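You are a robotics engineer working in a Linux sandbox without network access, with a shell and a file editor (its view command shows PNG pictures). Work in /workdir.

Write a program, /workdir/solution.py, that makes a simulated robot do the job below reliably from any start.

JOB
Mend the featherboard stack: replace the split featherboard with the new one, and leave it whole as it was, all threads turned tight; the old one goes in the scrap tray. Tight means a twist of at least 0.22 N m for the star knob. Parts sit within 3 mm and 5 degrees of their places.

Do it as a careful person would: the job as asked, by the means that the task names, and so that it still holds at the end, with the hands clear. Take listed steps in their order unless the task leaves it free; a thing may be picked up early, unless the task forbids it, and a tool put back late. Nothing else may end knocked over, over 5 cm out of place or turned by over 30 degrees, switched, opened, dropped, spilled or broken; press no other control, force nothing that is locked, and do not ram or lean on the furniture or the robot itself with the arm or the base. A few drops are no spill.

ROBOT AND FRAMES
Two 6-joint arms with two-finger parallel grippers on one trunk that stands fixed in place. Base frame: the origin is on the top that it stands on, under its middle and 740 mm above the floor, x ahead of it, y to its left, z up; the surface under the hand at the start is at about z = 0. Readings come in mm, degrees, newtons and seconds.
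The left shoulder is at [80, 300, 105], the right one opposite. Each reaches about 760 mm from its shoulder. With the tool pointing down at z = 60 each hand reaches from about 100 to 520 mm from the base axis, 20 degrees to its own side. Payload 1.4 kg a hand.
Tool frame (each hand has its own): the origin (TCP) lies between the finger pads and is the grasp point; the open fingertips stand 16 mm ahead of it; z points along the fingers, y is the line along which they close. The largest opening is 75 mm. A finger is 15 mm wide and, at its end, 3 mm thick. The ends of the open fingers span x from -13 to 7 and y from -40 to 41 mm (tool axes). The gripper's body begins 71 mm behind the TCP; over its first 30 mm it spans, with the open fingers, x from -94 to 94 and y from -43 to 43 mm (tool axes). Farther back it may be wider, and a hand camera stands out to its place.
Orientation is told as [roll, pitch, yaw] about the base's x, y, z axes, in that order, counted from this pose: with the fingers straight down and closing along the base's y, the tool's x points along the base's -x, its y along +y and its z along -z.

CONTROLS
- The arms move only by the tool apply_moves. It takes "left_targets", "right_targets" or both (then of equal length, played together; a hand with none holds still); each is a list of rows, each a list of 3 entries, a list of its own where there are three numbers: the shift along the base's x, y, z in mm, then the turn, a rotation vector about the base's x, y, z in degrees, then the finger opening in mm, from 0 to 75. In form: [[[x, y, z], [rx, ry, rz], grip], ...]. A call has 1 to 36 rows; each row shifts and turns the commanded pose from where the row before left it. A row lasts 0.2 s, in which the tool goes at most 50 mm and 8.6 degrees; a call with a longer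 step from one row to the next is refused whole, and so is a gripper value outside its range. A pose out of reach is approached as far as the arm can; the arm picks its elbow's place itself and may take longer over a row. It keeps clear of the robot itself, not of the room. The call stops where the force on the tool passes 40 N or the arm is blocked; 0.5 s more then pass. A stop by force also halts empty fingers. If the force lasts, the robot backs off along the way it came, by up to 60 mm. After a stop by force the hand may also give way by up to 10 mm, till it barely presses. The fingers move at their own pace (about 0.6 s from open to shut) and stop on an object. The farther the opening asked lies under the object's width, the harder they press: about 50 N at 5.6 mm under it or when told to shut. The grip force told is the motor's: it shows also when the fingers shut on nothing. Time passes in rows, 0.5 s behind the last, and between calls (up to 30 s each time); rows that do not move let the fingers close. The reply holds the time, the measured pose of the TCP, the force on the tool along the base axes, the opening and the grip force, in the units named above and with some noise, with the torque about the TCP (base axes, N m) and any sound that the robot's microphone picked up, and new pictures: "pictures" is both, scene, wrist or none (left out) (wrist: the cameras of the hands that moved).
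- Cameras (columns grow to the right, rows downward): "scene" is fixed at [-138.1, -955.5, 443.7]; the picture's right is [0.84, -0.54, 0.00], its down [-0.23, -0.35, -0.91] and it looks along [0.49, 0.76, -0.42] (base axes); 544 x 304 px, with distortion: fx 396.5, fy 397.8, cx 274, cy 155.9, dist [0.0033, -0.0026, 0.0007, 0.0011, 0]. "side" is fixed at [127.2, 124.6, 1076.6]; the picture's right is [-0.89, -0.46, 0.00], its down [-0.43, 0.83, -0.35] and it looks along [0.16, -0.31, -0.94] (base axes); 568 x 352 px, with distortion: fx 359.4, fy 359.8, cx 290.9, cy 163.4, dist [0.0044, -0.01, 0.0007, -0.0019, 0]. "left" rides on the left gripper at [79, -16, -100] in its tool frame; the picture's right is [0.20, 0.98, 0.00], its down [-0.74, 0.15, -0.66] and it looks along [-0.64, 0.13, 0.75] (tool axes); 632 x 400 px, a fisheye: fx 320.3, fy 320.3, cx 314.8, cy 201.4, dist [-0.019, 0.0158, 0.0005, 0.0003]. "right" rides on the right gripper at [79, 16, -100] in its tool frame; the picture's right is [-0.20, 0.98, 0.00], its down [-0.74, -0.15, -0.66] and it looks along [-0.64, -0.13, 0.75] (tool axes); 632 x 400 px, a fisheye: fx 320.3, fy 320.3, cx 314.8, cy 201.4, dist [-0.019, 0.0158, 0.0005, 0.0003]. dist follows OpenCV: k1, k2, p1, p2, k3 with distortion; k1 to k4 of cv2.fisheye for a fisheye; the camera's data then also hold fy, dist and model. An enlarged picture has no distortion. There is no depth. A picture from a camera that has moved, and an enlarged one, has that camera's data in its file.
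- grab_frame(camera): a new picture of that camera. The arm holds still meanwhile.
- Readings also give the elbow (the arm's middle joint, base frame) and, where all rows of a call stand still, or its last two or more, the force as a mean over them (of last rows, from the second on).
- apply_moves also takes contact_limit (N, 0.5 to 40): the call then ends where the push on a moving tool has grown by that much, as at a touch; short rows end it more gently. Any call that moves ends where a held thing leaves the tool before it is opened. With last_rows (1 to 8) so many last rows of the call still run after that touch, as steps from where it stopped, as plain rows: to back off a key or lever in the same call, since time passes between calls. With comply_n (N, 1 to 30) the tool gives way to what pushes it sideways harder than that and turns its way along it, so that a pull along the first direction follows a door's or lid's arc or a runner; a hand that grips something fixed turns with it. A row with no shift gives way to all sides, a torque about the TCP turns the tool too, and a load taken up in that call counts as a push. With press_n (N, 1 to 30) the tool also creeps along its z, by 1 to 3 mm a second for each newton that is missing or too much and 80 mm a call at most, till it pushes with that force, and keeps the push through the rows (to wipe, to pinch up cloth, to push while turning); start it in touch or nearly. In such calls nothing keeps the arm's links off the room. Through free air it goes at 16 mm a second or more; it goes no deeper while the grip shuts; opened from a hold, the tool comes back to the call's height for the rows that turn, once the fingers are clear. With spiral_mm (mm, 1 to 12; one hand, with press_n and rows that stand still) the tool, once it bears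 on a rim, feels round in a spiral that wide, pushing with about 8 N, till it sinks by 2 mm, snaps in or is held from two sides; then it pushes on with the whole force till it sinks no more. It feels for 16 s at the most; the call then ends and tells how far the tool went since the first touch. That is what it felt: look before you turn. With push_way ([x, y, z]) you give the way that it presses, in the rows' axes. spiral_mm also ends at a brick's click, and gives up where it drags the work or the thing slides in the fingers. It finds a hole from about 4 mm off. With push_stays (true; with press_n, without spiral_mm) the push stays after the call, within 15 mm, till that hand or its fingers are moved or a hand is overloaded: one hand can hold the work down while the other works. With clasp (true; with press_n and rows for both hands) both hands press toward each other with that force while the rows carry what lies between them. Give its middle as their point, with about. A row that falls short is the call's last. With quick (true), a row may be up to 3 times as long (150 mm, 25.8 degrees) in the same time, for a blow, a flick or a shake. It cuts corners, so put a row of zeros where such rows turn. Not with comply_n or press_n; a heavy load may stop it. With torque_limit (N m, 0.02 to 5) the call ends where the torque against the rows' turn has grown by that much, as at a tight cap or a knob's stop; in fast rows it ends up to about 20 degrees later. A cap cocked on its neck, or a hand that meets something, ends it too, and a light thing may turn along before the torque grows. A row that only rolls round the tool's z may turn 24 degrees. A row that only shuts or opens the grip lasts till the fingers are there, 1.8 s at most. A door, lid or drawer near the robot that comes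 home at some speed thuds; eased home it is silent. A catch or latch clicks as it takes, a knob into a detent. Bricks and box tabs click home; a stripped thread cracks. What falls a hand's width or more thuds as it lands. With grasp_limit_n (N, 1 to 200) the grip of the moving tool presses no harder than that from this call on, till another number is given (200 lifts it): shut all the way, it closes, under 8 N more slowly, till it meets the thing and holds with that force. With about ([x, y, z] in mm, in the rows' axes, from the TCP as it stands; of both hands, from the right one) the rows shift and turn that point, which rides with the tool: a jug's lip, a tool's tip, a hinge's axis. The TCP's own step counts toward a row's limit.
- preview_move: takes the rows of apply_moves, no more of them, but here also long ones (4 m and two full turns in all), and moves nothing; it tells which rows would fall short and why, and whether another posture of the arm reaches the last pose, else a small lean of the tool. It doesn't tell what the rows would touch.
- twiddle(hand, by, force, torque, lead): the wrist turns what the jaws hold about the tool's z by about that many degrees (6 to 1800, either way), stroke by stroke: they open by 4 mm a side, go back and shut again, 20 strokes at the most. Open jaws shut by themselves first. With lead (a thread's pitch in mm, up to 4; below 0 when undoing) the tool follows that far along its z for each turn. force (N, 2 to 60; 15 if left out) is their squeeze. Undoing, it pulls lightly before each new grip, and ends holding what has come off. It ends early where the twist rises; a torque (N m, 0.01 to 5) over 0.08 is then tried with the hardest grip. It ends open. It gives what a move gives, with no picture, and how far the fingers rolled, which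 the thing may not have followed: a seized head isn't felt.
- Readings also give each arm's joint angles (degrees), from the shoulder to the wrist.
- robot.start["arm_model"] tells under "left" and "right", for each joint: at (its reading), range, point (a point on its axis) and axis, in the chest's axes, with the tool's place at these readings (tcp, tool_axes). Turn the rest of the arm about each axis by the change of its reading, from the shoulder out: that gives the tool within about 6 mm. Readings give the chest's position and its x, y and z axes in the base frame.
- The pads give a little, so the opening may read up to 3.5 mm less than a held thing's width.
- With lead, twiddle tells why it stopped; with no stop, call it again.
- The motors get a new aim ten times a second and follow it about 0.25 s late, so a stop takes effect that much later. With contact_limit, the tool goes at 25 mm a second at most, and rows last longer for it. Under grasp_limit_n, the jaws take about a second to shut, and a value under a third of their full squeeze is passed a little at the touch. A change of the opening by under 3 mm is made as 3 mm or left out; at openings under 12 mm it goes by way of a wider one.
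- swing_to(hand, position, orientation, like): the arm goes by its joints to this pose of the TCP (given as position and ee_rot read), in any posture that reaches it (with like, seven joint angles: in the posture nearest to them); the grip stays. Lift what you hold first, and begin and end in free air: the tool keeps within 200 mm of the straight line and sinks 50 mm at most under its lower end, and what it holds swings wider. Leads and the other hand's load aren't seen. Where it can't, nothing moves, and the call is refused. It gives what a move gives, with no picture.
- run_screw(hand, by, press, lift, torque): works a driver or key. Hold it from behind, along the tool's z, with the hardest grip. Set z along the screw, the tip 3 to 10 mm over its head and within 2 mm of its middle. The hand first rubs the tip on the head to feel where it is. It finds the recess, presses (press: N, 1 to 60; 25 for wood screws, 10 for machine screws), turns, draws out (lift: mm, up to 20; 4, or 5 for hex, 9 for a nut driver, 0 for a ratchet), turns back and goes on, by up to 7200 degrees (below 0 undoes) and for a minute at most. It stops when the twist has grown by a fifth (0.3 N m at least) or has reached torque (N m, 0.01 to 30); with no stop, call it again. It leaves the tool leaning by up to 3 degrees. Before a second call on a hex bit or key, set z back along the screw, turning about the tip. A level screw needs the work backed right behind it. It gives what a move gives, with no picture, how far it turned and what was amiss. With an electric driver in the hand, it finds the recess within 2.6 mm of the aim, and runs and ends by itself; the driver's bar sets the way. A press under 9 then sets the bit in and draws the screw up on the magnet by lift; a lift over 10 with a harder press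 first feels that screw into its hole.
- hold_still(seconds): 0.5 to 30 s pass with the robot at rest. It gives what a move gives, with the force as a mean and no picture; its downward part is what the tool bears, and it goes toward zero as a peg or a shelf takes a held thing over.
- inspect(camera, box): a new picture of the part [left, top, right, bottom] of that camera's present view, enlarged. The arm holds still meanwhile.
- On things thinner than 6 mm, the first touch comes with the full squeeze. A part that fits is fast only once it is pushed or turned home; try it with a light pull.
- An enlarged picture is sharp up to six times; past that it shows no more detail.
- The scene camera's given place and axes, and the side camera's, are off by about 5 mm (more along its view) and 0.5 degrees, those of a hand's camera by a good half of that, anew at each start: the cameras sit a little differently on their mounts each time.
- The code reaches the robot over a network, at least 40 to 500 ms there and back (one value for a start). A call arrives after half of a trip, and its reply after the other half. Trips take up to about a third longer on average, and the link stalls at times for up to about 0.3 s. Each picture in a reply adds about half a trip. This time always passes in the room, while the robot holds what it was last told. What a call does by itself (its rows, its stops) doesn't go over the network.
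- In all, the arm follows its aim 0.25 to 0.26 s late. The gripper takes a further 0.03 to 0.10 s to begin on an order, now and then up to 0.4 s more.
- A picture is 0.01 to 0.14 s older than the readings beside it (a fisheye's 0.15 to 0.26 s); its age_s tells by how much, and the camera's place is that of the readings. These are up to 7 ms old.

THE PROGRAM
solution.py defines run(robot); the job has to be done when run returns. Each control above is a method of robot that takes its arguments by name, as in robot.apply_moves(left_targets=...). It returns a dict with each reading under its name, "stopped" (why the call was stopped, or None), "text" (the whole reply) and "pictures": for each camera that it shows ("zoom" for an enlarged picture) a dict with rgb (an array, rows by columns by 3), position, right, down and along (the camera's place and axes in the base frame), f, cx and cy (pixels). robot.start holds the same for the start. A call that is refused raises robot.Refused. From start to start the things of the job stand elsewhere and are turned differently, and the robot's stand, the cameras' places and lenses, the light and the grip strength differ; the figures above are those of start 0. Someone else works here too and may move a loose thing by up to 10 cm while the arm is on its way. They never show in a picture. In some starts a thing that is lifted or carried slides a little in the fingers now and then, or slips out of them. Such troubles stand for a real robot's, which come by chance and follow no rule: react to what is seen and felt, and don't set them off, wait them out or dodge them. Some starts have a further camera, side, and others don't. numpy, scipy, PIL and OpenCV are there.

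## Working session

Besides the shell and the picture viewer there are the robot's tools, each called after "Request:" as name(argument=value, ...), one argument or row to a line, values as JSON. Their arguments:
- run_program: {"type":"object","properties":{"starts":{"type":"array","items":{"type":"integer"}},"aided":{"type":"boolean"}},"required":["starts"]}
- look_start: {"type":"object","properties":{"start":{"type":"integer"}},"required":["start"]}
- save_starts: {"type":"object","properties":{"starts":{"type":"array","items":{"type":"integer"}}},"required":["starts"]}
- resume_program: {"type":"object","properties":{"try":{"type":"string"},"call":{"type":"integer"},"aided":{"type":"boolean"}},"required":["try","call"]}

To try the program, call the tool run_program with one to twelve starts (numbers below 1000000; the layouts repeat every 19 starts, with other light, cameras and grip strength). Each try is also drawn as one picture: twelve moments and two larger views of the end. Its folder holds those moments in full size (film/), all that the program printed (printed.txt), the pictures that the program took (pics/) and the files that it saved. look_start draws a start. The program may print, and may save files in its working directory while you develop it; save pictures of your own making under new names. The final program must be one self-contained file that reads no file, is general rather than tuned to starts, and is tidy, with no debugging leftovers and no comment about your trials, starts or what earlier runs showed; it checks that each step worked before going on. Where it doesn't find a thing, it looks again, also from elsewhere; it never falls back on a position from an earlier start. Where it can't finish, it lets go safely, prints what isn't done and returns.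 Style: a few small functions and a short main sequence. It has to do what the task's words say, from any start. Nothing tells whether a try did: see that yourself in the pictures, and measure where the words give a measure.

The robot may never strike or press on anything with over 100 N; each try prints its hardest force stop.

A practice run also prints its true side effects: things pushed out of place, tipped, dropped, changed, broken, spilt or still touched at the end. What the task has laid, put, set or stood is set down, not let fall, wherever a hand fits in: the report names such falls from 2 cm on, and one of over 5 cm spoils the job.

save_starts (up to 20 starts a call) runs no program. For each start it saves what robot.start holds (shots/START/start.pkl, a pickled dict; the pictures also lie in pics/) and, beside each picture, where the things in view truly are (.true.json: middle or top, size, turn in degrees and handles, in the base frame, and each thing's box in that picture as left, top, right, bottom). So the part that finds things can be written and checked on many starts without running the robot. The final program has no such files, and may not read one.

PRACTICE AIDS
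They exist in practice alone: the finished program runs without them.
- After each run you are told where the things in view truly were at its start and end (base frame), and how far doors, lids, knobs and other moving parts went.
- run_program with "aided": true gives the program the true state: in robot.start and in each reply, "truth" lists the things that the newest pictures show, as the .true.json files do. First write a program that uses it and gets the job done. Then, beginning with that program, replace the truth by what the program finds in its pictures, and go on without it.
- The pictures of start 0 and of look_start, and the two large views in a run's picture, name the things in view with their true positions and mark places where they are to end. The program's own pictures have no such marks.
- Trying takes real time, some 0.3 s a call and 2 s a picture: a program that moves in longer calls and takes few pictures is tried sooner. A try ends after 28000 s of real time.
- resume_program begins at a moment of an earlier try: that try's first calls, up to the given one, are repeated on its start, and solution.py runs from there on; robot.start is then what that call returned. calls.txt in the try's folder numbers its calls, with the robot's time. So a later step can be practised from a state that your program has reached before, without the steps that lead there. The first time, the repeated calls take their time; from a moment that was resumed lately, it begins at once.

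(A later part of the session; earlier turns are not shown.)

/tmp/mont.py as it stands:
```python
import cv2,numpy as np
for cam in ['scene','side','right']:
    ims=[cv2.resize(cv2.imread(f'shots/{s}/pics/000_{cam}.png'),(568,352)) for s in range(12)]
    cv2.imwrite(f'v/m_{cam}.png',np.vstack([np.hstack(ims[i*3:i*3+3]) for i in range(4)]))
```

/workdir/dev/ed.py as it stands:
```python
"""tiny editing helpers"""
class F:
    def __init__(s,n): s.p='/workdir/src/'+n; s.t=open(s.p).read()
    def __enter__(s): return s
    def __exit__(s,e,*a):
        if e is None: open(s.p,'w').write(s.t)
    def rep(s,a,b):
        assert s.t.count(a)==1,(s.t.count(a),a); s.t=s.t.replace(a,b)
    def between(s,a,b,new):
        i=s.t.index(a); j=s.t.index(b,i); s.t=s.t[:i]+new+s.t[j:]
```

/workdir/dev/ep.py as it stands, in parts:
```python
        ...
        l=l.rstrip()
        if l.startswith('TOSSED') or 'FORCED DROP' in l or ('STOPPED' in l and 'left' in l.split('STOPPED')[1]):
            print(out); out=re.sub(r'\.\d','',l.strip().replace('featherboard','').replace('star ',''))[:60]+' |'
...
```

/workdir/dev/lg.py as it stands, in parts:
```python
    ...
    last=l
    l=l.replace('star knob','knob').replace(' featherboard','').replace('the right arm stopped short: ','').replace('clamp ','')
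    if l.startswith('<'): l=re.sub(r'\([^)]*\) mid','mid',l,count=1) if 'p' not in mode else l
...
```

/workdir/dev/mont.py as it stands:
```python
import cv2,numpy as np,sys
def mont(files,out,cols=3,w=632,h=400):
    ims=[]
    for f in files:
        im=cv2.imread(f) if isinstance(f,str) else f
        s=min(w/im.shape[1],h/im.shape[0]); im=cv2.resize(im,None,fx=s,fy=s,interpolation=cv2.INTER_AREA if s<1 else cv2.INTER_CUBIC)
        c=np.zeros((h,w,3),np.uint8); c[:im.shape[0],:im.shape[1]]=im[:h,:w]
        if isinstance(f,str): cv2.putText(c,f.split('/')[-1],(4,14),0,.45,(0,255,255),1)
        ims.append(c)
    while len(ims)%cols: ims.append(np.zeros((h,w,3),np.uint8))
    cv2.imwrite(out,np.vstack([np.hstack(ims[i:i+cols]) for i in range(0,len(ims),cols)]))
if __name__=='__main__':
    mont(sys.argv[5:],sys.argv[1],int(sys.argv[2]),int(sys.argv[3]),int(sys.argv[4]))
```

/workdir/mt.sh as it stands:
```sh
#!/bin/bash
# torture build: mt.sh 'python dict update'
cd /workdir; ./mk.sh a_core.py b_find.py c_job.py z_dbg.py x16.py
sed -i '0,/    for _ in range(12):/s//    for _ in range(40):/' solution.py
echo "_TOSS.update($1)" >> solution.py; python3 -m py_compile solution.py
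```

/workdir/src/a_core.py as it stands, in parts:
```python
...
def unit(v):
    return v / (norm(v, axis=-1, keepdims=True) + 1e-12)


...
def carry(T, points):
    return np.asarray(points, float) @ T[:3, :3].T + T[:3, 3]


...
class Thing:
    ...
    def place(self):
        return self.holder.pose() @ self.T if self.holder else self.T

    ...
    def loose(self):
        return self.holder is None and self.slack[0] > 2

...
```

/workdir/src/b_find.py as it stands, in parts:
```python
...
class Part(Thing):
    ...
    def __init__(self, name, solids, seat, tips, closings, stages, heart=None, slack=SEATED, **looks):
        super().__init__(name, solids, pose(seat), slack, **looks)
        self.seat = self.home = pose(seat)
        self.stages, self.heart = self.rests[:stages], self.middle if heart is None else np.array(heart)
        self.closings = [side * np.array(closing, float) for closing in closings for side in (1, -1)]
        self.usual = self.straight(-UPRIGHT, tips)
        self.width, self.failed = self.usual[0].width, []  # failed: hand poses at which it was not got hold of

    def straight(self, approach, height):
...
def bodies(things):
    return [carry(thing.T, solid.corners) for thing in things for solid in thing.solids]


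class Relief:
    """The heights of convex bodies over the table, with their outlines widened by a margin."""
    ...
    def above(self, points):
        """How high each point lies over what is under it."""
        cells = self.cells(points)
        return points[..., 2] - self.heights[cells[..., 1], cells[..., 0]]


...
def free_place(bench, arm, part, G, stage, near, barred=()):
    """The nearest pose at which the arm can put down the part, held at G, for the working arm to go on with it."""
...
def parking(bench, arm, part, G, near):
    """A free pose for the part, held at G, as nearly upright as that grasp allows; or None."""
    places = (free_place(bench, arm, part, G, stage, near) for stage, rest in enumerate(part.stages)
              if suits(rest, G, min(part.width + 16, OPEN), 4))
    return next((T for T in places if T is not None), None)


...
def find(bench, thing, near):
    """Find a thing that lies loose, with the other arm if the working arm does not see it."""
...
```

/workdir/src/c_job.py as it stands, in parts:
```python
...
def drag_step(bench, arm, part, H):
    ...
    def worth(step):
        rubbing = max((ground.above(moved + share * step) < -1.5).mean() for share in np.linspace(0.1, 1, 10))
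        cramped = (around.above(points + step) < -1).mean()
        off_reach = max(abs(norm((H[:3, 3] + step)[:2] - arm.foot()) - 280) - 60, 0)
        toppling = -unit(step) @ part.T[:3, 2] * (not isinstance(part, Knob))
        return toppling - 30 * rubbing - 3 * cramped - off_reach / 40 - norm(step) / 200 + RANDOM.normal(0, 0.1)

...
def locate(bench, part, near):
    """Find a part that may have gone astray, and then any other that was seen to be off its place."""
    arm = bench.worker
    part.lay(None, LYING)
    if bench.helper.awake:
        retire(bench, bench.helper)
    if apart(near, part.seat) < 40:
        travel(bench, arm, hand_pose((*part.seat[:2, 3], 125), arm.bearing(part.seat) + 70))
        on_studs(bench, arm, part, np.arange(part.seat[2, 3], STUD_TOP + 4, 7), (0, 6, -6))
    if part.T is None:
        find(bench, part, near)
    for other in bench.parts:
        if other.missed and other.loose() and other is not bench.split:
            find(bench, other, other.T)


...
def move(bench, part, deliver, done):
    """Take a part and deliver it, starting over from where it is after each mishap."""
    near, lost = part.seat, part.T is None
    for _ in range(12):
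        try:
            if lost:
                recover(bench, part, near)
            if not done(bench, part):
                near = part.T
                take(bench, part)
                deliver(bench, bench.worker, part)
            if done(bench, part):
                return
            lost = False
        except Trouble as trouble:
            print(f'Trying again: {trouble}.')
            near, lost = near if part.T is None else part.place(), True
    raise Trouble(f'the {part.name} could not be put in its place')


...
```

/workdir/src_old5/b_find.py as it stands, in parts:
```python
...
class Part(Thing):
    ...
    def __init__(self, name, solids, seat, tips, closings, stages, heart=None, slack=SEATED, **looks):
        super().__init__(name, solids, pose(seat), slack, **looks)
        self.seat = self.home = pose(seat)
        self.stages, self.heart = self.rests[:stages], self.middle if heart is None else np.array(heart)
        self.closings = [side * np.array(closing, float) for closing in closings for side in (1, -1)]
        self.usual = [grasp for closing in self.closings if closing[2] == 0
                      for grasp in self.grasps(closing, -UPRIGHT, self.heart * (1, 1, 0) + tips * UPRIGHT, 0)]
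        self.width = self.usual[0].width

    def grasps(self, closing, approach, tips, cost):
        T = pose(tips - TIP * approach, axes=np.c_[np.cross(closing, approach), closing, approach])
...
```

Request:
run_program(
  starts=[21,22,24,208,209,210,211,212],
  aided=true,
)

```text
start 21: the program ran to its end; ended at 2014 s after 1006 calls; force stops 0; side effects: none; picture: runs/037_start21/film.png
truly, at the start (base frame, mm): new featherboard middle [221.0, -143.0, 7.0], turned 63.0 degrees; spacer block middle [350.0, -200.0, 29.0], turned -90.0 degrees; red featherboard middle [359.0, -200.0, 45.0], turned -90.0 degrees; clamp bar middle [350.0, -200.0, 56.0], turned -90.0 degrees; star knob middle [350.0, -160.0, 73.0], turned -90.0 degrees; star knob middle [350.0, -240.0, 73.0], turned -90.0 degrees; split featherboard middle [359.0, -200.0, 13.0], turned -90.0 degrees; scrap tray top [345.0, -490.0, 4.0], turned -90.0 degrees; scrap tray middle [345.0, -490.0, 16.0], turned -90.0 degrees; leaflet middle [653.0, -214.0, 133.0], turned -92.0 degrees
truly, at the end (base frame, mm): new featherboard middle [359.0, -199.0, 13.0], turned -90.0 degrees; spacer block middle [350.0, -201.0, 29.0], turned -90.0 degrees; red featherboard middle [359.0, -200.0, 45.0], turned -90.0 degrees; clamp bar middle [350.0, -201.0, 56.0], turned -90.0 degrees; star knob middle [350.0, -160.0, 73.0], turned 21.0 degrees; star knob middle [350.0, -240.0, 73.0], turned 122.0 degrees; split featherboard middle [345.0, -489.0, 11.0], turned -90.0 degrees; scrap tray top [345.0, -491.0, 4.0], turned -90.0 degrees; scrap tray middle [345.0, -491.0, 16.0], turned -90.0 degrees; leaflet middle [653.0, -214.0, 133.0], turned -92.0 degrees
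The stack is mended and the split featherboard is in the scrap tray.

start 22: the program ran to its end; ended at 1745 s after 837 calls; force stops 0; side effects: none; picture: runs/037_start22/film.png
truly, at the start (base frame, mm): new featherboard middle [193.0, -186.0, 7.0], turned -112.0 degrees; spacer block middle [350.0, -250.0, 29.0], turned -90.0 degrees; red featherboard middle [359.0, -250.0, 45.0], turned -90.0 degrees; clamp bar middle [350.0, -250.0, 56.0], turned -90.0 degrees; star knob middle [350.0, -210.0, 73.0], turned -90.0 degrees; star knob middle [350.0, -290.0, 73.0], turned -90.0 degrees; split featherboard middle [359.0, -250.0, 13.0], turned -90.0 degrees; scrap tray top [345.0, -540.0, 4.0], turned -90.0 degrees; scrap tray middle [345.0, -540.0, 16.0], turned -90.0 degrees; leaflet middle [689.0, -238.0, 133.0], turned -91.0 degrees
truly, at the end (base frame, mm): new featherboard middle [359.0, -250.0, 13.0], turned -90.0 degrees; spacer block middle [350.0, -249.0, 29.0], turned -90.0 degrees; red featherboard middle [359.0, -251.0, 45.0], turned -90.0 degrees; clamp bar middle [288.0, -347.0, 12.0], turned -98.0 degrees; star knob middle [315.0, -194.0, 15.0], turned 78.0 degrees; star knob middle [382.0, -379.0, 13.0], turned 90.0 degrees; split featherboard middle [344.0, -542.0, 11.0], turned -89.0 degrees; scrap tray top [345.0, -540.0, 4.0], turned -90.0 degrees; scrap tray middle [345.0, -540.0, 16.0], turned -90.0 degrees; leaflet middle [689.0, -238.0, 133.0], turned -91.0 degrees
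ABORTED

start 24: the program ran to its end; ended at 1636 s after 828 calls; force stops 0; side effects: none; picture: runs/037_start24/film.png
truly, at the start (base frame, mm): new featherboard middle [254.0, -32.0, 7.0], turned -57.0 degrees; spacer block middle [350.0, -250.0, 29.0], turned -90.0 degrees; red featherboard middle [359.0, -250.0, 45.0], turned -90.0 degrees; clamp bar middle [350.0, -250.0, 56.0], turned -90.0 degrees; star knob middle [350.0, -210.0, 73.0], turned -90.0 degrees; star knob middle [350.0, -290.0, 73.0], turned -90.0 degrees; split featherboard middle [359.0, -250.0, 13.0], turned -90.0 degrees; scrap tray top [345.0, -540.0, 4.0], turned -90.0 degrees; scrap tray middle [345.0, -540.0, 16.0], turned -90.0 degrees; leaflet middle [685.0, -232.0, 133.0], turned -86.0 degrees
truly, at the end (base frame, mm): new featherboard middle [359.0, -250.0, 13.0], turned -90.0 degrees; spacer block middle [350.0, -251.0, 29.0], turned -90.0 degrees; red featherboard middle [360.0, -250.0, 45.0], turned -90.0 degrees; clamp bar middle [351.0, -250.0, 56.0], turned -90.0 degrees; star knob middle [350.0, -210.0, 73.0], turned -172.0 degrees; star knob middle [350.0, -290.0, 73.0], turned -158.0 degrees; split featherboard middle [345.0, -540.0, 11.0], turned -90.0 degrees; scrap tray top [345.0, -540.0, 4.0], turned -90.0 degrees; scrap tray middle [345.0, -540.0, 16.0], turned -90.0 degrees; leaflet middle [685.0, -232.0, 133.0], turned -86.0 degrees
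The stack is mended and the split featherboard is in the scrap tray.

start 208: the program ran to its end; ended at 1056 s after 551 calls; force stops 0; side effects: none; picture: runs/037_start208/film.png
truly, at the start (base frame, mm): new featherboard middle [194.0, -142.0, 7.0], turned 34.0 degrees; spacer block middle [350.0, -250.0, 29.0], turned -90.0 degrees; red featherboard middle [359.0, -250.0, 45.0], turned -90.0 degrees; clamp bar middle [350.0, -250.0, 56.0], turned -90.0 degrees; star knob middle [350.0, -210.0, 73.0], turned -90.0 degrees; star knob middle [350.0, -290.0, 73.0], turned -90.0 degrees; split featherboard middle [359.0, -250.0, 13.0], turned -90.0 degrees; scrap tray top [345.0, -540.0, 4.0], turned -90.0 degrees; leaflet middle [668.0, -273.0, 133.0], turned -89.0 degrees; scrap tray middle [345.0, -540.0, 16.0], turned -90.0 degrees
truly, at the end (base frame, mm): new featherboard middle [194.0, -142.0, 7.0], turned 34.0 degrees; spacer block middle [280.0, -330.0, 17.0], turned -90.0 degrees; red featherboard middle [199.0, -349.0, 7.0], turned -89.0 degrees; clamp bar middle [273.0, -326.0, 4.0], turned -91.0 degrees; star knob middle [242.0, -60.0, 13.0], turned 89.0 degrees; star knob middle [390.0, -380.0, 13.0], turned 90.0 degrees; split featherboard middle [359.0, -250.0, 13.0], turned -90.0 degrees; scrap tray top [345.0, -540.0, 4.0], turned -90.0 degrees; scrap tray middle [345.0, -540.0, 16.0], turned -90.0 degrees; leaflet middle [668.0, -273.0, 133.0], turned -89.0 degrees
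Not done: the spacer could not be put in its place.
The split featherboard is not in its place.
The new featherboard is not in its place.
The spacer is not in its place.
The red featherboard is not in its place.
The clamp bar is not in its place.
The star knob is not in its place.
The star knob is not in its place.

start 209: the program ran to its end; ended at 1872 s after 887 calls; force stops 0; side effects: none; picture: runs/037_start209/film.png
truly, at the start (base frame, mm): new featherboard middle [327.0, -47.0, 7.0], turned -3.0 degrees; spacer block middle [350.0, -250.0, 29.0], turned -90.0 degrees; red featherboard middle [359.0, -250.0, 45.0], turned -90.0 degrees; clamp bar middle [350.0, -250.0, 56.0], turned -90.0 degrees; star knob middle [350.0, -210.0, 73.0], turned -90.0 degrees; star knob middle [350.0, -290.0, 73.0], turned -90.0 degrees; split featherboard middle [359.0, -250.0, 13.0], turned -90.0 degrees; scrap tray top [345.0, -540.0, 4.0], turned -90.0 degrees; scrap tray middle [345.0, -540.0, 16.0], turned -90.0 degrees; leaflet middle [706.0, -225.0, 133.0], turned -88.0 degrees
truly, at the end (base frame, mm): new featherboard middle [359.0, -250.0, 13.0], turned -90.0 degrees; spacer block middle [351.0, -249.0, 29.0], turned -90.0 degrees; red featherboard middle [359.0, -249.0, 45.0], turned -90.0 degrees; clamp bar middle [350.0, -250.0, 56.0], turned -90.0 degrees; star knob middle [350.0, -210.0, 73.0], turned -17.0 degrees; star knob middle [350.0, -290.0, 73.0], turned -135.0 degrees; split featherboard middle [346.0, -544.0, 11.0], turned -90.0 degrees; scrap tray top [348.0, -545.0, 4.0], turned -90.0 degrees; scrap tray middle [348.0, -545.0, 16.0], turned -90.0 degrees; leaflet middle [706.0, -225.0, 133.0], turned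 -88.0 degrees
The stack is mended and the split featherboard is in the scrap tray.

start 210: the program ran to its end; ended at 2041 s after 1128 calls; force stops 0; side effects: none; picture: runs/037_start210/film.png
truly, at the start (base frame, mm): new featherboard middle [259.0, -264.0, 7.0], turned 99.0 degrees; spacer block middle [350.0, -250.0, 29.0], turned -90.0 degrees; red featherboard middle [359.0, -250.0, 45.0], turned -90.0 degrees; clamp bar middle [350.0, -250.0, 56.0], turned -90.0 degrees; star knob middle [350.0, -210.0, 73.0], turned -90.0 degrees; star knob middle [350.0, -290.0, 73.0], turned -90.0 degrees; split featherboard middle [359.0, -250.0, 13.0], turned -90.0 degrees; scrap tray top [345.0, -540.0, 4.0], turned -90.0 degrees; scrap tray middle [345.0, -540.0, 16.0], turned -90.0 degrees; leaflet middle [703.0, -261.0, 133.0], turned -89.0 degrees
truly, at the end (base frame, mm): new featherboard middle [358.0, -249.0, 13.0], turned -90.0 degrees; spacer block middle [351.0, -249.0, 29.0], turned -90.0 degrees; red featherboard middle [360.0, -249.0, 45.0], turned -90.0 degrees; clamp bar middle [351.0, -251.0, 56.0], turned -90.0 degrees; star knob middle [350.0, -210.0, 73.0], turned 72.0 degrees; star knob middle [350.0, -290.0, 73.0], turned 50.0 degrees; split featherboard middle [346.0, -542.0, 11.0], turned -90.0 degrees; scrap tray top [345.0, -540.0, 4.0], turned -90.0 degrees; scrap tray middle [345.0, -540.0, 16.0], turned -90.0 degrees; leaflet middle [703.0, -261.0, 133.0], turned -89.0 degrees
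The stack is mended and the split featherboard is in the scrap tray.

start 211: the program ran to its end; ended at 1771 s after 947 calls; force stops 0; side effects: none; picture: runs/037_start211/film.png
truly, at the start (base frame, mm): new featherboard middle [221.0, -143.0, 7.0], turned 63.0 degrees; spacer block middle [350.0, -200.0, 29.0], turned -90.0 degrees; red featherboard middle [359.0, -200.0, 45.0], turned -90.0 degrees; clamp bar middle [350.0, -200.0, 56.0], turned -90.0 degrees; star knob middle [350.0, -160.0, 73.0], turned -90.0 degrees; star knob middle [350.0, -240.0, 73.0], turned -90.0 degrees; split featherboard middle [359.0, -200.0, 13.0], turned -90.0 degrees; scrap tray top [345.0, -490.0, 4.0], turned -90.0 degrees; scrap tray middle [345.0, -490.0, 16.0], turned -90.0 degrees; leaflet middle [653.0, -214.0, 133.0], turned -92.0 degrees
truly, at the end (base frame, mm): new featherboard middle [359.0, -200.0, 13.0], turned -90.0 degrees; spacer block middle [351.0, -200.0, 29.0], turned -90.0 degrees; red featherboard middle [359.0, -200.0, 45.0], turned -90.0 degrees; clamp bar middle [350.0, -200.0, 56.0], turned -90.0 degrees; star knob middle [350.0, -160.0, 73.0], turned 77.0 degrees; star knob middle [350.0, -240.0, 73.0], turned -58.0 degrees; split featherboard middle [346.0, -487.0, 11.0], turned -90.0 degrees; scrap tray top [345.0, -490.0, 4.0], turned -90.0 degrees; scrap tray middle [345.0, -490.0, 16.0], turned -90.0 degrees; leaflet middle [653.0, -214.0, 133.0], turned -92.0 degrees
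The stack is mended and the split featherboard is in the scrap tray.

start 212: the program ran to its end; ended at 1968 s after 934 calls; force stops 0; side effects: none; picture: runs/037_start212/film.png
truly, at the start (base frame, mm): new featherboard middle [193.0, -186.0, 7.0], turned -112.0 degrees; spacer block middle [350.0, -250.0, 29.0], turned -90.0 degrees; red featherboard middle [359.0, -250.0, 45.0], turned -90.0 degrees; clamp bar middle [350.0, -250.0, 56.0], turned -90.0 degrees; star knob middle [350.0, -210.0, 73.0], turned -90.0 degrees; star knob middle [350.0, -290.0, 73.0], turned -90.0 degrees; split featherboard middle [359.0, -250.0, 13.0], turned -90.0 degrees; scrap tray top [345.0, -540.0, 4.0], turned -90.0 degrees; scrap tray middle [345.0, -540.0, 16.0], turned -90.0 degrees; leaflet middle [689.0, -238.0, 133.0], turned -91.0 degrees
truly, at the end (base frame, mm): new featherboard middle [359.0, -250.0, 13.0], turned -90.0 degrees; spacer block middle [350.0, -250.0, 29.0], turned -90.0 degrees; red featherboard middle [359.0, -249.0, 45.0], turned -90.0 degrees; clamp bar middle [350.0, -251.0, 56.0], turned -90.0 degrees; star knob middle [350.0, -210.0, 73.0], turned -174.0 degrees; star knob middle [350.0, -290.0, 73.0], turned 50.0 degrees; split featherboard middle [343.0, -542.0, 11.0], turned -90.0 degrees; scrap tray top [345.0, -540.0, 4.0], turned -90.0 degrees; scrap tray middle [345.0, -540.0, 16.0], turned -90.0 degrees; leaflet middle [689.0, -238.0, 133.0], turned -91.0 degrees
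The stack is mended and the split featherboard is in the scrap tray.
```

```bash
cd /workdir; python3 dev/ep.py 037_start{21,22,24,208,209,210,211,212} | sed 's/call [0-9]* apply_moves STOPPED: stopped in row [0-9]* (right hand[^|]*/REAL/; s/FORCED DROP/F/; s/width [0-9]* //; s/ the right arm stopped short: //; s/ the / /g' | awk 'length>150 || /==/' | cut -c1-520; grep -c "FORCED\|held thing left" runs/037*/dbg.txt
```

```text
== 037_start21
F split  c317 | ! (-56 -4 7) t0/0 e0 REGR PICK (-128 -281 7) t0/0 e0 PICK PICK PICK ! spacer is not where it sh (-198 -160 9) t0/0 e1 REGR PICK (-161 -191 9) t0/0 e1 PICK
== 037_start22
F clamp bar c592 | ! (-89 12 12) t90/90 e1 REGR DRAG (-78 -36 12) t90/90 e0 REGR DRAG (-72 -52 12) t90/90 e1 REGR DRAG (-69 -68 12) t90/90 e1 REGR DRAG (-70 -86 12) t90/90 e0 REGR DRAG (-63 -70 12) t90/90 e1 (-63 -70 12) t90/90 e0 REGR DRAG (-64 -90 12) t90/90 e1 REGR DRAG (-66 -110 12) t90/90 e1 REGR DRAG (-65 -90 12) t90/90 e0 REGR DRAG (-61 -72 12) t90/90 e0 REGR DRAG (-62 -92 12) t90/90 e0 (-62 -92 12) t90/90 e0 REGR DRAG (-61 -74 12) t90/90 e0 REGR DRAG (-59 -98 12) t90/90 e1 REGR DRAG (-58 -79 12) t90/90 e0 R
== 037_start24
== 037_start208
F spacer c261 | ! (-68 -86 17) t1/0 e1 PICK (-70 -91 17) t1/0 e0 PICK (-69 -80 17) t1/0 e0 PICK (-69 -81 17) t1/0 e1 PICK (-70 -80 17) t1/0 e1 PICK (-69 -80 17) t1/0 e1 PICK (-70 -80 17) t0/0 e1 PICK (-70 -80 17) t0/0 e1 PICK
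== 037_start209
== 037_start210
F split  c382 | ! (-55 -111 29) t90/90 e0 REGR DRAG (-52 -99 29) t90/90 e1 REGR DRAG (-49 -82 29) t90/90 e0 REGR DRAG (-54 -98 29) t90/90 e0 REGR DRAG (-52 -83 29) t90/90 e1 REGR DRAG (-57 -101 29) t90/90 e0 (-57 -101 29) t90/90 e0 REGR DRAG (-57 -97 29) t90/90 e1 REGR DRAG (-53 -105 11) t3/4 e1 PICK PICK
F new  c524 | ! (-52 1 7) t0/0 e0 REGR DRAG (-57 -2 7) t0/0 e0 REGR PICK (-81 -31 7) t0/0 e0 PICK PICK ! spacer is not where it sh (-137 206 9) t0/0 e2 PICK
== 037_start211
F new  c388 | ! (-36 8 11) t173/172 e1 REGR DRAG (-37 13 13) t177/172 e2 REGR DRAG (-36 29 13) t178/172 e3 REGR PICK (-117 68 7) t180/180 e1 REGR PICK REGR PICK (-118 64 7) t0/0 e0 (-117 65 7) t0/0 e1 PICK PICK PICK PICK
== 037_start212
runs/037_start208/dbg.txt:5
runs/037_start209/dbg.txt:17
runs/037_start21/dbg.txt:11
runs/037_start210/dbg.txt:13
runs/037_start211/dbg.txt:11
runs/037_start212/dbg.txt:13
runs/037_start22/dbg.txt:12
runs/037_start24/dbg.txt:11
```

```bash
cd /workdir && python3 dev/lg.py 037_start208 170 330 | cut -c1-150 | head -60
```

```text
< set_down mid (-109 190 14) tilt 0 TRUE (-108 190 13 yaw 179 tilt 0) (40 -130 13 yaw -180 tilt 0) c173 L18
> pick bar (0 0 52 0 0 0) c173 L18
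> park bar (-2 0 82 0 1 0) c185 L22
  FORCED DROP bar c187 width 0 L22
< find mid (-78 -76 4) tilt 0 TRUE (-78 -76 4 yaw -1 tilt 0) c196 L25 (1 fails)
> pick red (0 0 38 0 0 0) c196 L25
> park red (-2 0 81 0 1 0) c206 L29
  FORCED DROP red c208 width 0 L29
< find mid (-50 -2 12) tilt 11 TRUE (-50 -2 12 yaw 1 tilt 11) c217 L32
> regrasp red (-60 -2 7 0 11 1) c217 L32
> drag red (-60 -2 7 0 11 1) c217 L32
< find mid (-61 18 12) tilt 4 TRUE (-61 18 12 yaw 1 tilt 4) c228 L36
> regrasp red (-70 17 5 -4 1 2) c228 L36
> pick red (-70 17 5 -4 1 2) c228 L36
> park red (-72 16 49 -4 1 2) c238 L40
  FORCED DROP red c240 width 0 L40
< find mid (-151 -99 7) tilt 0 TRUE (-151 -99 7 yaw 1 tilt 0) c249 L43
> pick spacer (0 0 20 0 0 0) c249 L43
> park spacer (-2 2 83 0 1 0) c259 L47
  FORCED DROP spacer c261 width 0 L47
< find mid (-69 -86 17) tilt 0 TRUE (-69 -86 17 yaw 0 tilt 0) c270 L50 (1 fails)
< find mid (-27 -185 30) tilt 66 TRUE (-78 -76 4 yaw -1 tilt 0) c288 L59 (6 fails)
> pick spacer (-68 -86 8 0 0 0) c288 L59
> park spacer (-71 -87 41 0 1 0) c302 L63
< find mid (-70 -91 17) tilt 1 TRUE (-70 -91 17 yaw 0 tilt 0) c315 L68
< set_down mid (-70 -91 17) tilt 1 TRUE (-70 -91 17 yaw 0 tilt 0) c315 L68
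> pick spacer (-70 -91 8 0 0 0) c315 L68
> park spacer (-71 -90 40 0 0 0) c325 L72
```

```bash
cd /workdir && python3 dev/lg.py 037_start208 270 288 i | cut -c1-150; python3 dev/mont.py v/a.png 2 632 400 runs/037_start208/look05{1,2,8i,9i}.jpg 2>&1 | tail -1; ls runs/037_start208/look05*
```

```text
  identify spacer 2x9 True 0.96/275 (-69 -86 8 0 0 0) tilt 1 PROPPED L50
  identify spacer 2x4 True 0.96/275 (-69 -86 8 0 0 -180) tilt 0 PROPPED L50
< find mid (-69 -86 17) tilt 0 TRUE (-69 -86 17 yaw 0 tilt 0) c270 L50
  identify bar 1x0 False 0.00/0 None   TRUE (-78 -76 4 yaw -1 tilt 0) L51
  identify bar 1x0 False 0.00/0 None   TRUE (-78 -76 4 yaw -1 tilt 0) L52
  identify bar 1x0 False 0.00/0 None   TRUE (-78 -76 4 yaw -1 tilt 0) L53
  identify bar 1x5 False 0.00/0 None   TRUE (-78 -76 4 yaw -1 tilt 0) L54
  identify bar 2x1 False 0.00/0 None   TRUE (-78 -76 4 yaw -1 tilt 0) L56
  identify bar 1x9 False 0.00/0 None   TRUE (-78 -76 4 yaw -1 tilt 0) L57
  identify bar 2x5 True 0.62/101 (-28 -181 28 6 -67 84) tilt 67 PROPPED L59
  identify bar 2x4 True 0.67/94 (-27 -181 28 -3 66 -93) tilt 66 PROPPED L59
< find mid (-27 -185 30) tilt 66 TRUE (-78 -76 4 yaw -1 tilt 0) c288 L59
> pick spacer (-68 -86 8 0 0 0) c288 L59
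AttributeError: 'NoneType' object has no attribute 'shape'
runs/037_start208/look050.jpg
runs/037_start208/look050i.jpg
runs/037_start208/look051.jpg
runs/037_start208/look052.jpg
runs/037_start208/look053.jpg
runs/037_start208/look054.jpg
runs/037_start208/look055.jpg
runs/037_start208/look056.jpg
runs/037_start208/look057.jpg
runs/037_start208/look058.jpg
runs/037_start208/look059.jpg
runs/037_start208/look059i.jpg
```

```bash
cd /workdir && python3 dev/mont.py v/a.png 2 632 400 runs/037_start208/look05{0i,7,8,9i}.jpg
```

```text
(no output)
```

View /workdir/v/a.png

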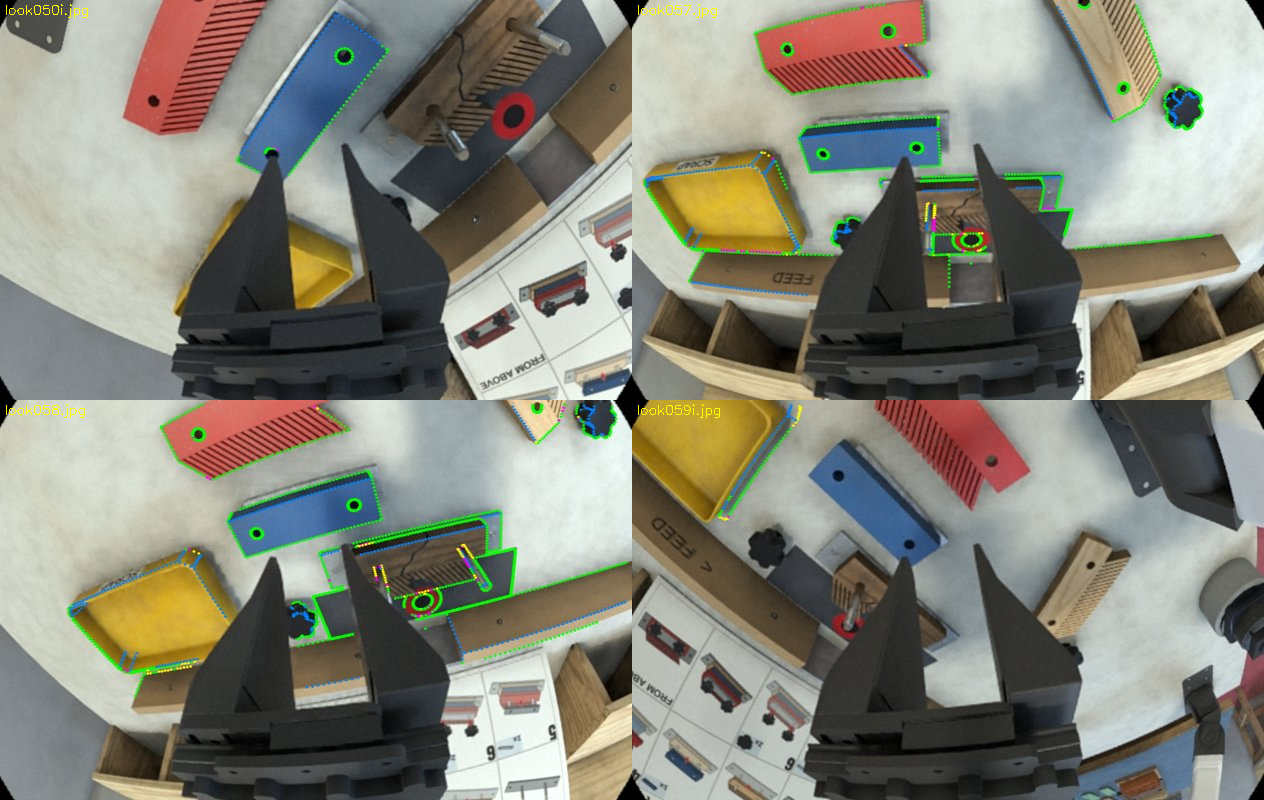

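```bash
cd /workdir && python3 - <<'E'
import sys; sys.path.insert(0,'dev')
from ed import F
with F('b_find.py') as f:
    f.rep("        self.width, self.failed = self.usual[0].width, []  # failed: hand poses at which it was not got hold of\n",
"""        self.width = self.usual[0].width
        self.failed, self.shunned = [], []  # hand poses that did not get hold of it, and places where it did not lie well
""")
    f.rep("free_place(bench, arm, part, G, stage, near) for stage","free_place(bench, arm, part, G, stage, near, part.shunned) for stage")
with F('c_job.py') as f:
    f.rep("""        toppling = -unit(step) @ part.T[:3, 2] * (not isinstance(part, Knob))
""","""        across = unit(step) @ part.T[:3, 2] * (not isinstance(part, Knob))
        toppling = 4 * abs(across) - across * isinstance(part, Board)
""")
    f.rep("""    for other in bench.parts:
        if other.missed and other.loose() and other is not bench.split:
            find(bench, other, other.T)""","""    cover = Relief(bodies([part]), 10)
    for other in bench.parts:
        if other.missed and other.loose() and other is not bench.split and cover.above(carry(other.T, other.points)).min() > -1:
            find(bench, other, other.T)""")
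    f.rep("and then any other that was seen to be off its place.","and then any other that was missed at its place and is not under it.")
    f.rep("""                return
            lost = False
""","""                return
            part.shunned += bodies([part])
            lost = False
""")
E
./mt.sh "N={'clamp bar': 5, 'red featherboard': 4, 'spacer': 3, 'split featherboard': 3}, X=(-110, 20), Y=(-130, 130), PARTS=6, SEED=2, LEAN=50"
```

```text
(no output)
```

Request:
run_program(
  starts=[1,3,7,12,13,16],
  aided=true,
)

```text
start 1: the program ran to its end; ended at 1258 s after 636 calls; force stops 0; side effects: feather upper is still touched; picture: runs/038_start1/film.png
truly, at the start (base frame, mm): new featherboard middle [259.0, -264.0, 7.0], turned 99.0 degrees; spacer block middle [350.0, -250.0, 29.0], turned -90.0 degrees; red featherboard middle [359.0, -250.0, 45.0], turned -90.0 degrees; clamp bar middle [350.0, -250.0, 56.0], turned -90.0 degrees; star knob middle [350.0, -210.0, 73.0], turned -90.0 degrees; star knob middle [350.0, -290.0, 73.0], turned -90.0 degrees; split featherboard middle [359.0, -250.0, 13.0], turned -90.0 degrees; scrap tray top [345.0, -540.0, 4.0], turned -90.0 degrees; scrap tray middle [345.0, -540.0, 16.0], turned -90.0 degrees; leaflet middle [703.0, -261.0, 133.0], turned -89.0 degrees
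truly, at the end (base frame, mm): new featherboard middle [256.0, -264.0, 7.0], turned 103.0 degrees; spacer block middle [350.0, -250.0, 29.0], turned -90.0 degrees; red featherboard middle [268.0, -130.0, 97.0], turned 90.0 degrees; clamp bar middle [199.0, -339.0, 4.0], turned -60.0 degrees; star knob middle [209.0, -180.0, 13.0], turned 90.0 degrees; star knob middle [389.0, -379.0, 13.0], turned 90.0 degrees; split featherboard middle [359.0, -250.0, 13.0], turned -90.0 degrees; scrap tray top [345.0, -540.0, 4.0], turned -90.0 degrees; scrap tray middle [345.0, -540.0, 16.0], turned -90.0 degrees
ABORTED

start 3: the program ran to its end; ended at 1401 s after 729 calls; force stops 0; side effects: none; picture: runs/038_start3/film.png
truly, at the start (base frame, mm): new featherboard middle [193.0, -186.0, 7.0], turned -112.0 degrees; spacer block middle [350.0, -250.0, 29.0], turned -90.0 degrees; red featherboard middle [359.0, -250.0, 45.0], turned -90.0 degrees; clamp bar middle [350.0, -250.0, 56.0], turned -90.0 degrees; star knob middle [350.0, -210.0, 73.0], turned -90.0 degrees; star knob middle [350.0, -290.0, 73.0], turned -90.0 degrees; split featherboard middle [359.0, -250.0, 13.0], turned -90.0 degrees; scrap tray top [345.0, -540.0, 4.0], turned -90.0 degrees; scrap tray middle [345.0, -540.0, 16.0], turned -90.0 degrees; leaflet middle [689.0, -238.0, 133.0], turned -91.0 degrees
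truly, at the end (base frame, mm): new featherboard middle [155.0, -242.0, 7.0], turned -112.0 degrees; spacer block middle [229.0, -370.0, 9.0], turned 60.0 degrees; red featherboard middle [302.0, -1.0, 7.0], turned 0.0 degrees; clamp bar middle [363.0, -72.0, 4.0], turned 180.0 degrees; star knob middle [241.0, -88.0, 13.0], turned 89.0 degrees; star knob middle [381.0, -416.0, 13.0], turned 113.0 degrees; split featherboard middle [269.0, -210.0, 7.0], turned -90.0 degrees; scrap tray top [345.0, -540.0, 4.0], turned -90.0 degrees; scrap tray middle [345.0, -540.0, 16.0], turned -90.0 degrees; leaflet middle [689.0, -238.0, 133.0], turned -91.0 degrees
The stack is mended and the split featherboard is in the scrap tray.

start 7: the program ran to its end; ended at 1336 s after 577 calls; force stops 0; side effects: none; picture: runs/038_start7/film.png
truly, at the start (base frame, mm): new featherboard middle [284.0, -52.0, 7.0], turned 171.0 degrees; spacer block middle [350.0, -250.0, 29.0], turned -90.0 degrees; red featherboard middle [359.0, -250.0, 45.0], turned -90.0 degrees; clamp bar middle [350.0, -250.0, 56.0], turned -90.0 degrees; star knob middle [350.0, -210.0, 73.0], turned -90.0 degrees; star knob middle [350.0, -290.0, 73.0], turned -90.0 degrees; split featherboard middle [359.0, -250.0, 13.0], turned -90.0 degrees; scrap tray top [345.0, -540.0, 4.0], turned -90.0 degrees; scrap tray middle [345.0, -540.0, 16.0], turned -90.0 degrees; leaflet middle [691.0, -283.0, 133.0], turned -92.0 degrees
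truly, at the end (base frame, mm): new featherboard middle [284.0, -49.0, 7.0], turned 173.0 degrees; spacer block middle [349.0, -250.0, 29.0], turned -90.0 degrees; red featherboard middle [416.0, -296.0, 19.0], turned 90.0 degrees; clamp bar middle [179.0, -149.0, 4.0], turned 0.0 degrees; star knob middle [371.0, -118.0, 13.0], turned 85.0 degrees; star knob middle [413.0, -383.0, 13.0], turned 104.0 degrees; split featherboard middle [358.0, -250.0, 13.0], turned -90.0 degrees; scrap tray top [344.0, -542.0, 4.0], turned -90.0 degrees; scrap tray middle [344.0, -542.0, 16.0], turned -90.0 degrees; leaflet middle [691.0, -283.0, 133.0], turned -92.0 degrees
ABORTED

start 12: the program ran to its end; ended at 1756 s after 933 calls; force stops 0; side effects: none; picture: runs/038_start12/film.png
truly, at the start (base frame, mm): new featherboard middle [261.0, -4.0, 7.0], turned -178.0 degrees; spacer block middle [350.0, -300.0, 29.0], turned -90.0 degrees; red featherboard middle [359.0, -300.0, 45.0], turned -90.0 degrees; clamp bar middle [350.0, -300.0, 56.0], turned -90.0 degrees; star knob middle [350.0, -260.0, 73.0], turned -90.0 degrees; star knob middle [350.0, -340.0, 73.0], turned -90.0 degrees; split featherboard middle [359.0, -300.0, 13.0], turned -90.0 degrees; scrap tray top [345.0, -590.0, 4.0], turned -90.0 degrees; leaflet middle [686.0, -339.0, 133.0], turned -89.0 degrees; scrap tray middle [345.0, -590.0, 16.0], turned -90.0 degrees
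truly, at the end (base frame, mm): new featherboard middle [261.0, -4.0, 7.0], turned -178.0 degrees; spacer block middle [222.0, -320.0, 9.0], turned 30.0 degrees; red featherboard middle [203.0, -464.0, 7.0], turned 29.0 degrees; clamp bar middle [188.0, -179.0, 4.0], turned 149.0 degrees; star knob middle [306.0, -105.0, 15.0], turned 96.0 degrees; star knob middle [387.0, -471.0, 13.0], turned 106.0 degrees; split featherboard middle [186.0, -98.0, 7.0], turned 150.0 degrees; scrap tray top [345.0, -590.0, 4.0], turned -90.0 degrees
The stack is mended and the split featherboard is in the scrap tray.

start 13: the program ran to its end; ended at 2403 s after 1162 calls; force stops 0; side effects: feather old was dropped, not set down; picture: runs/038_start13/film.png
truly, at the start (base frame, mm): new featherboard middle [211.0, -59.0, 7.0], turned 168.0 degrees; spacer block middle [350.0, -250.0, 29.0], turned -90.0 degrees; red featherboard middle [359.0, -250.0, 45.0], turned -90.0 degrees; clamp bar middle [350.0, -250.0, 56.0], turned -90.0 degrees; star knob middle [350.0, -210.0, 73.0], turned -90.0 degrees; star knob middle [350.0, -290.0, 73.0], turned -90.0 degrees; split featherboard middle [359.0, -250.0, 13.0], turned -90.0 degrees; scrap tray top [345.0, -540.0, 4.0], turned -90.0 degrees; scrap tray middle [345.0, -540.0, 16.0], turned -90.0 degrees; leaflet middle [693.0, -254.0, 133.0], turned -91.0 degrees
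truly, at the end (base frame, mm): new featherboard middle [211.0, -59.0, 7.0], turned 168.0 degrees; spacer block middle [241.0, -371.0, 9.0], turned 0.0 degrees; red featherboard middle [352.0, -52.0, 7.0], turned 120.0 degrees; clamp bar middle [199.0, -509.0, 4.0], turned -150.0 degrees; star knob middle [221.0, -260.0, 13.0], turned 60.0 degrees; star knob middle [376.0, -425.0, 15.0], turned 66.0 degrees; split featherboard middle [412.0, -293.0, 7.0], turned -91.0 degrees; scrap tray top [345.0, -541.0, 4.0], turned -90.0 degrees; leaflet middle [693.0, -254.0, 133.0], turned -91.0 degrees; scrap tray middle [345.0, -541.0, 16.0], turned -90.0 degrees
ABORTED

start 16: the program ran to its end; ended at 1601 s after 880 calls; force stops 0; side effects: none; picture: runs/038_start16/film.png
truly, at the start (base frame, mm): new featherboard middle [279.0, -52.0, 7.0], turned -48.0 degrees; spacer block middle [350.0, -250.0, 29.0], turned -90.0 degrees; red featherboard middle [359.0, -250.0, 45.0], turned -90.0 degrees; clamp bar middle [350.0, -250.0, 56.0], turned -90.0 degrees; star knob middle [350.0, -210.0, 73.0], turned -90.0 degrees; star knob middle [350.0, -290.0, 73.0], turned -90.0 degrees; split featherboard middle [359.0, -250.0, 13.0], turned -90.0 degrees; scrap tray top [345.0, -540.0, 4.0], turned -90.0 degrees; scrap tray middle [345.0, -540.0, 16.0], turned -90.0 degrees; leaflet middle [680.0, -215.0, 133.0], turned -92.0 degrees
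truly, at the end (base frame, mm): new featherboard middle [245.0, 4.0, 7.0], turned -45.0 degrees; spacer block middle [218.0, -260.0, 9.0], turned 60.0 degrees; red featherboard middle [201.0, -410.0, 7.0], turned 90.0 degrees; clamp bar middle [189.0, -116.0, 4.0], turned -60.0 degrees; star knob middle [408.0, -64.0, 15.0], turned -27.0 degrees; star knob middle [409.0, -402.0, 15.0], turned 85.0 degrees; split featherboard middle [191.0, -564.0, 7.0], turned 61.0 degrees; scrap tray top [345.0, -540.0, 4.0], turned -90.0 degrees; scrap tray middle [345.0, -540.0, 16.0], turned -90.0 degrees
The stack is mended and the split featherboard is in the scrap tray.
```

```bash
cd /workdir; python3 dev/ep.py 038_start{1,3,7,12,13,16} | sed 's/call [0-9]* apply_moves STOPPED: stopped in row [0-9]* (right hand[^|]*/REAL/; s/TOSSED //; s/ the right arm stopped short: //g; s/ the / /g; s/REGR DRAG/D/g; s/REGR PICK/R/g; s/ e[012]\b//g' | awk 'length>105 || /==/' | cut -c1-480; grep -c "TOSSED" runs/038*/dbg.txt
```

```text
== 038_start1
red  (14 0 135 -34 -1 172) c355 | (65 -6 16) t159/159 D (65 -14 17) t159/159 D (64 -26 17) t159/159 D (62 -10 17) t158/158 D (61 -33 18) t157/157 D (61 -10 18) t157/158 (62 -10 17) t157/158 D (61 -36 17) t157/157 D (60 -13 18) t157/157 D (59 -38 18) t156/156 D (64 51 17) t158/158 D (46 135 7) t180/180 (47 135 7) t180/180 R (-4 176 7) t180/180 R R (-78 169 7) t0/0 PICK TAKEN c574
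== 038_start3
red  (11 -72 114 -42 -9 101) c361 | (46 -134 28) t161/161 R (-133 -161 7) t180/180 R R (-140 -161 7) t0/0 PICK TAKEN c449
== 038_start7
clamp bar (9 -81 104 9 39 176) c270 | (30 -98 4) t0/180 R (-42 -129 4) t0/180 PICK TAKEN c319 PICK TAKEN c337
red  (24 -27 95 -13 -11 137) c429 | (66 -46 18) t161/152 D (66 -46 20) t151/152 D (66 -47 18) t165/153 D (66 -46 20) t153/153 D (66 -47 20) t153/153 D (66 -46 20) t154/153 (66 -46 19) t153/153 D ! red featherboard is not w (66 -47 19) t154/153 D (66 -47 20) t152/153 D (66 -46 20) t153/153 D ! red featherboard is not w (66 -47 20) t152/153 D ! red featherboard is not w (66 -46 20) t153/153 D ! red featherboard is not w (66 -46 19) t153/153 D ! red featherboard is not w ABORTED
== 038_start12
clamp bar (-70 11 86 -43 -20 138) c187 | (-84 40 12) t90/90 D (-88 51 4) t0/0 PICK ! jaws missed clamp bar (-87 50 4) t0/0 R (-92 51 4) t0/0 PICK TAKEN c261
clamp bar (13 40 94 -0 1 135) c263 | (76 -6 4) t0/0 D (67 -21 4) t0/0 D (62 -44 4) t0/0 D (60 -28 4) t0/0 D (60 -21 4) t0/0 D (59 -44 4) t0/0 (59 -44 4) t0/0 R (-70 -40 4) t0/0 PICK TAKEN c371
clamp bar (21 28 103 23 -24 19) c394 | (82 56 12) t90/90 D (72 54 4) t0/180 D (56 149 4) t0/180 R (41 180 4) t0/180 PICK TAKEN c471
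== 038_start13
red  (12 -71 116 -42 -9 102) c341 | (15 -119 7) t179/180 R (-127 88 7) t180/180 R R ! (-155 98 65) t90/90 R ! (-212 124 7) t180/180 R (-159 89 7) t180/180 R R ! (-105 52 7) t0/0 PICK TAKEN c486
red  (-29 -29 100 -42 29 154) c558 | (-77 -20 7) t0/0 R (-119 -120 7) t0/0 PICK TAKEN c601 PICK TAKEN c622
split  (22 -35 108 15 -43 15) c797 | (57 52 7) t180/180 D (63 -36 7) t180/180 D (61 -52 7) t180/180 D (59 -71 7) t180/180 D (59 -65 7) t180/180 D (59 -58 7) t180/180 (59 -59 7) t180/180 D (61 -40 7) t180/180 D (60 -55 7) t180/180 D (61 -38 7) t180/180 D (60 -45 7) t180/180 D (60 -35 7) t180/180 (60 -35 7) t180/180 D (60 -53 7) t180/180 D (62 -36 7) t179/180 D (61 -44 7) t180/180 D (62 -53 7) t180/180 D (61 -49 7) t180/180 (61 -49 7) t180/180 D (59 -58 7) t180/180 D (60 -54 7)
== 038_start16
clamp bar (-3 -68 89 15 -24 -20) c341 | (-52 -98 12) t90/90 e6 D (-57 -97 4) t0/180 PICK TAKEN c372 PICK TAKEN c390
red  (-2 61 92 2 2 33) c448 | (32 127 7) t179/180 R (-115 -124 7) t180/180 R R (-128 -138 7) t0/0 PICK TAKEN c548
spacer (-65 36 85 -39 6 119) c613 | (-49 29 18) t90/90 D (-49 30 18) t90/90 D (-50 30 18) t90/90 D (-50 30 18) t90/90 D (-75 34 9) t0/0 PICK TAKEN c678
runs/038_start1/dbg.txt:7
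runs/038_start12/dbg.txt:15
runs/038_start13/dbg.txt:14
runs/038_start16/dbg.txt:15
runs/038_start3/dbg.txt:15
runs/038_start7/dbg.txt:9
```

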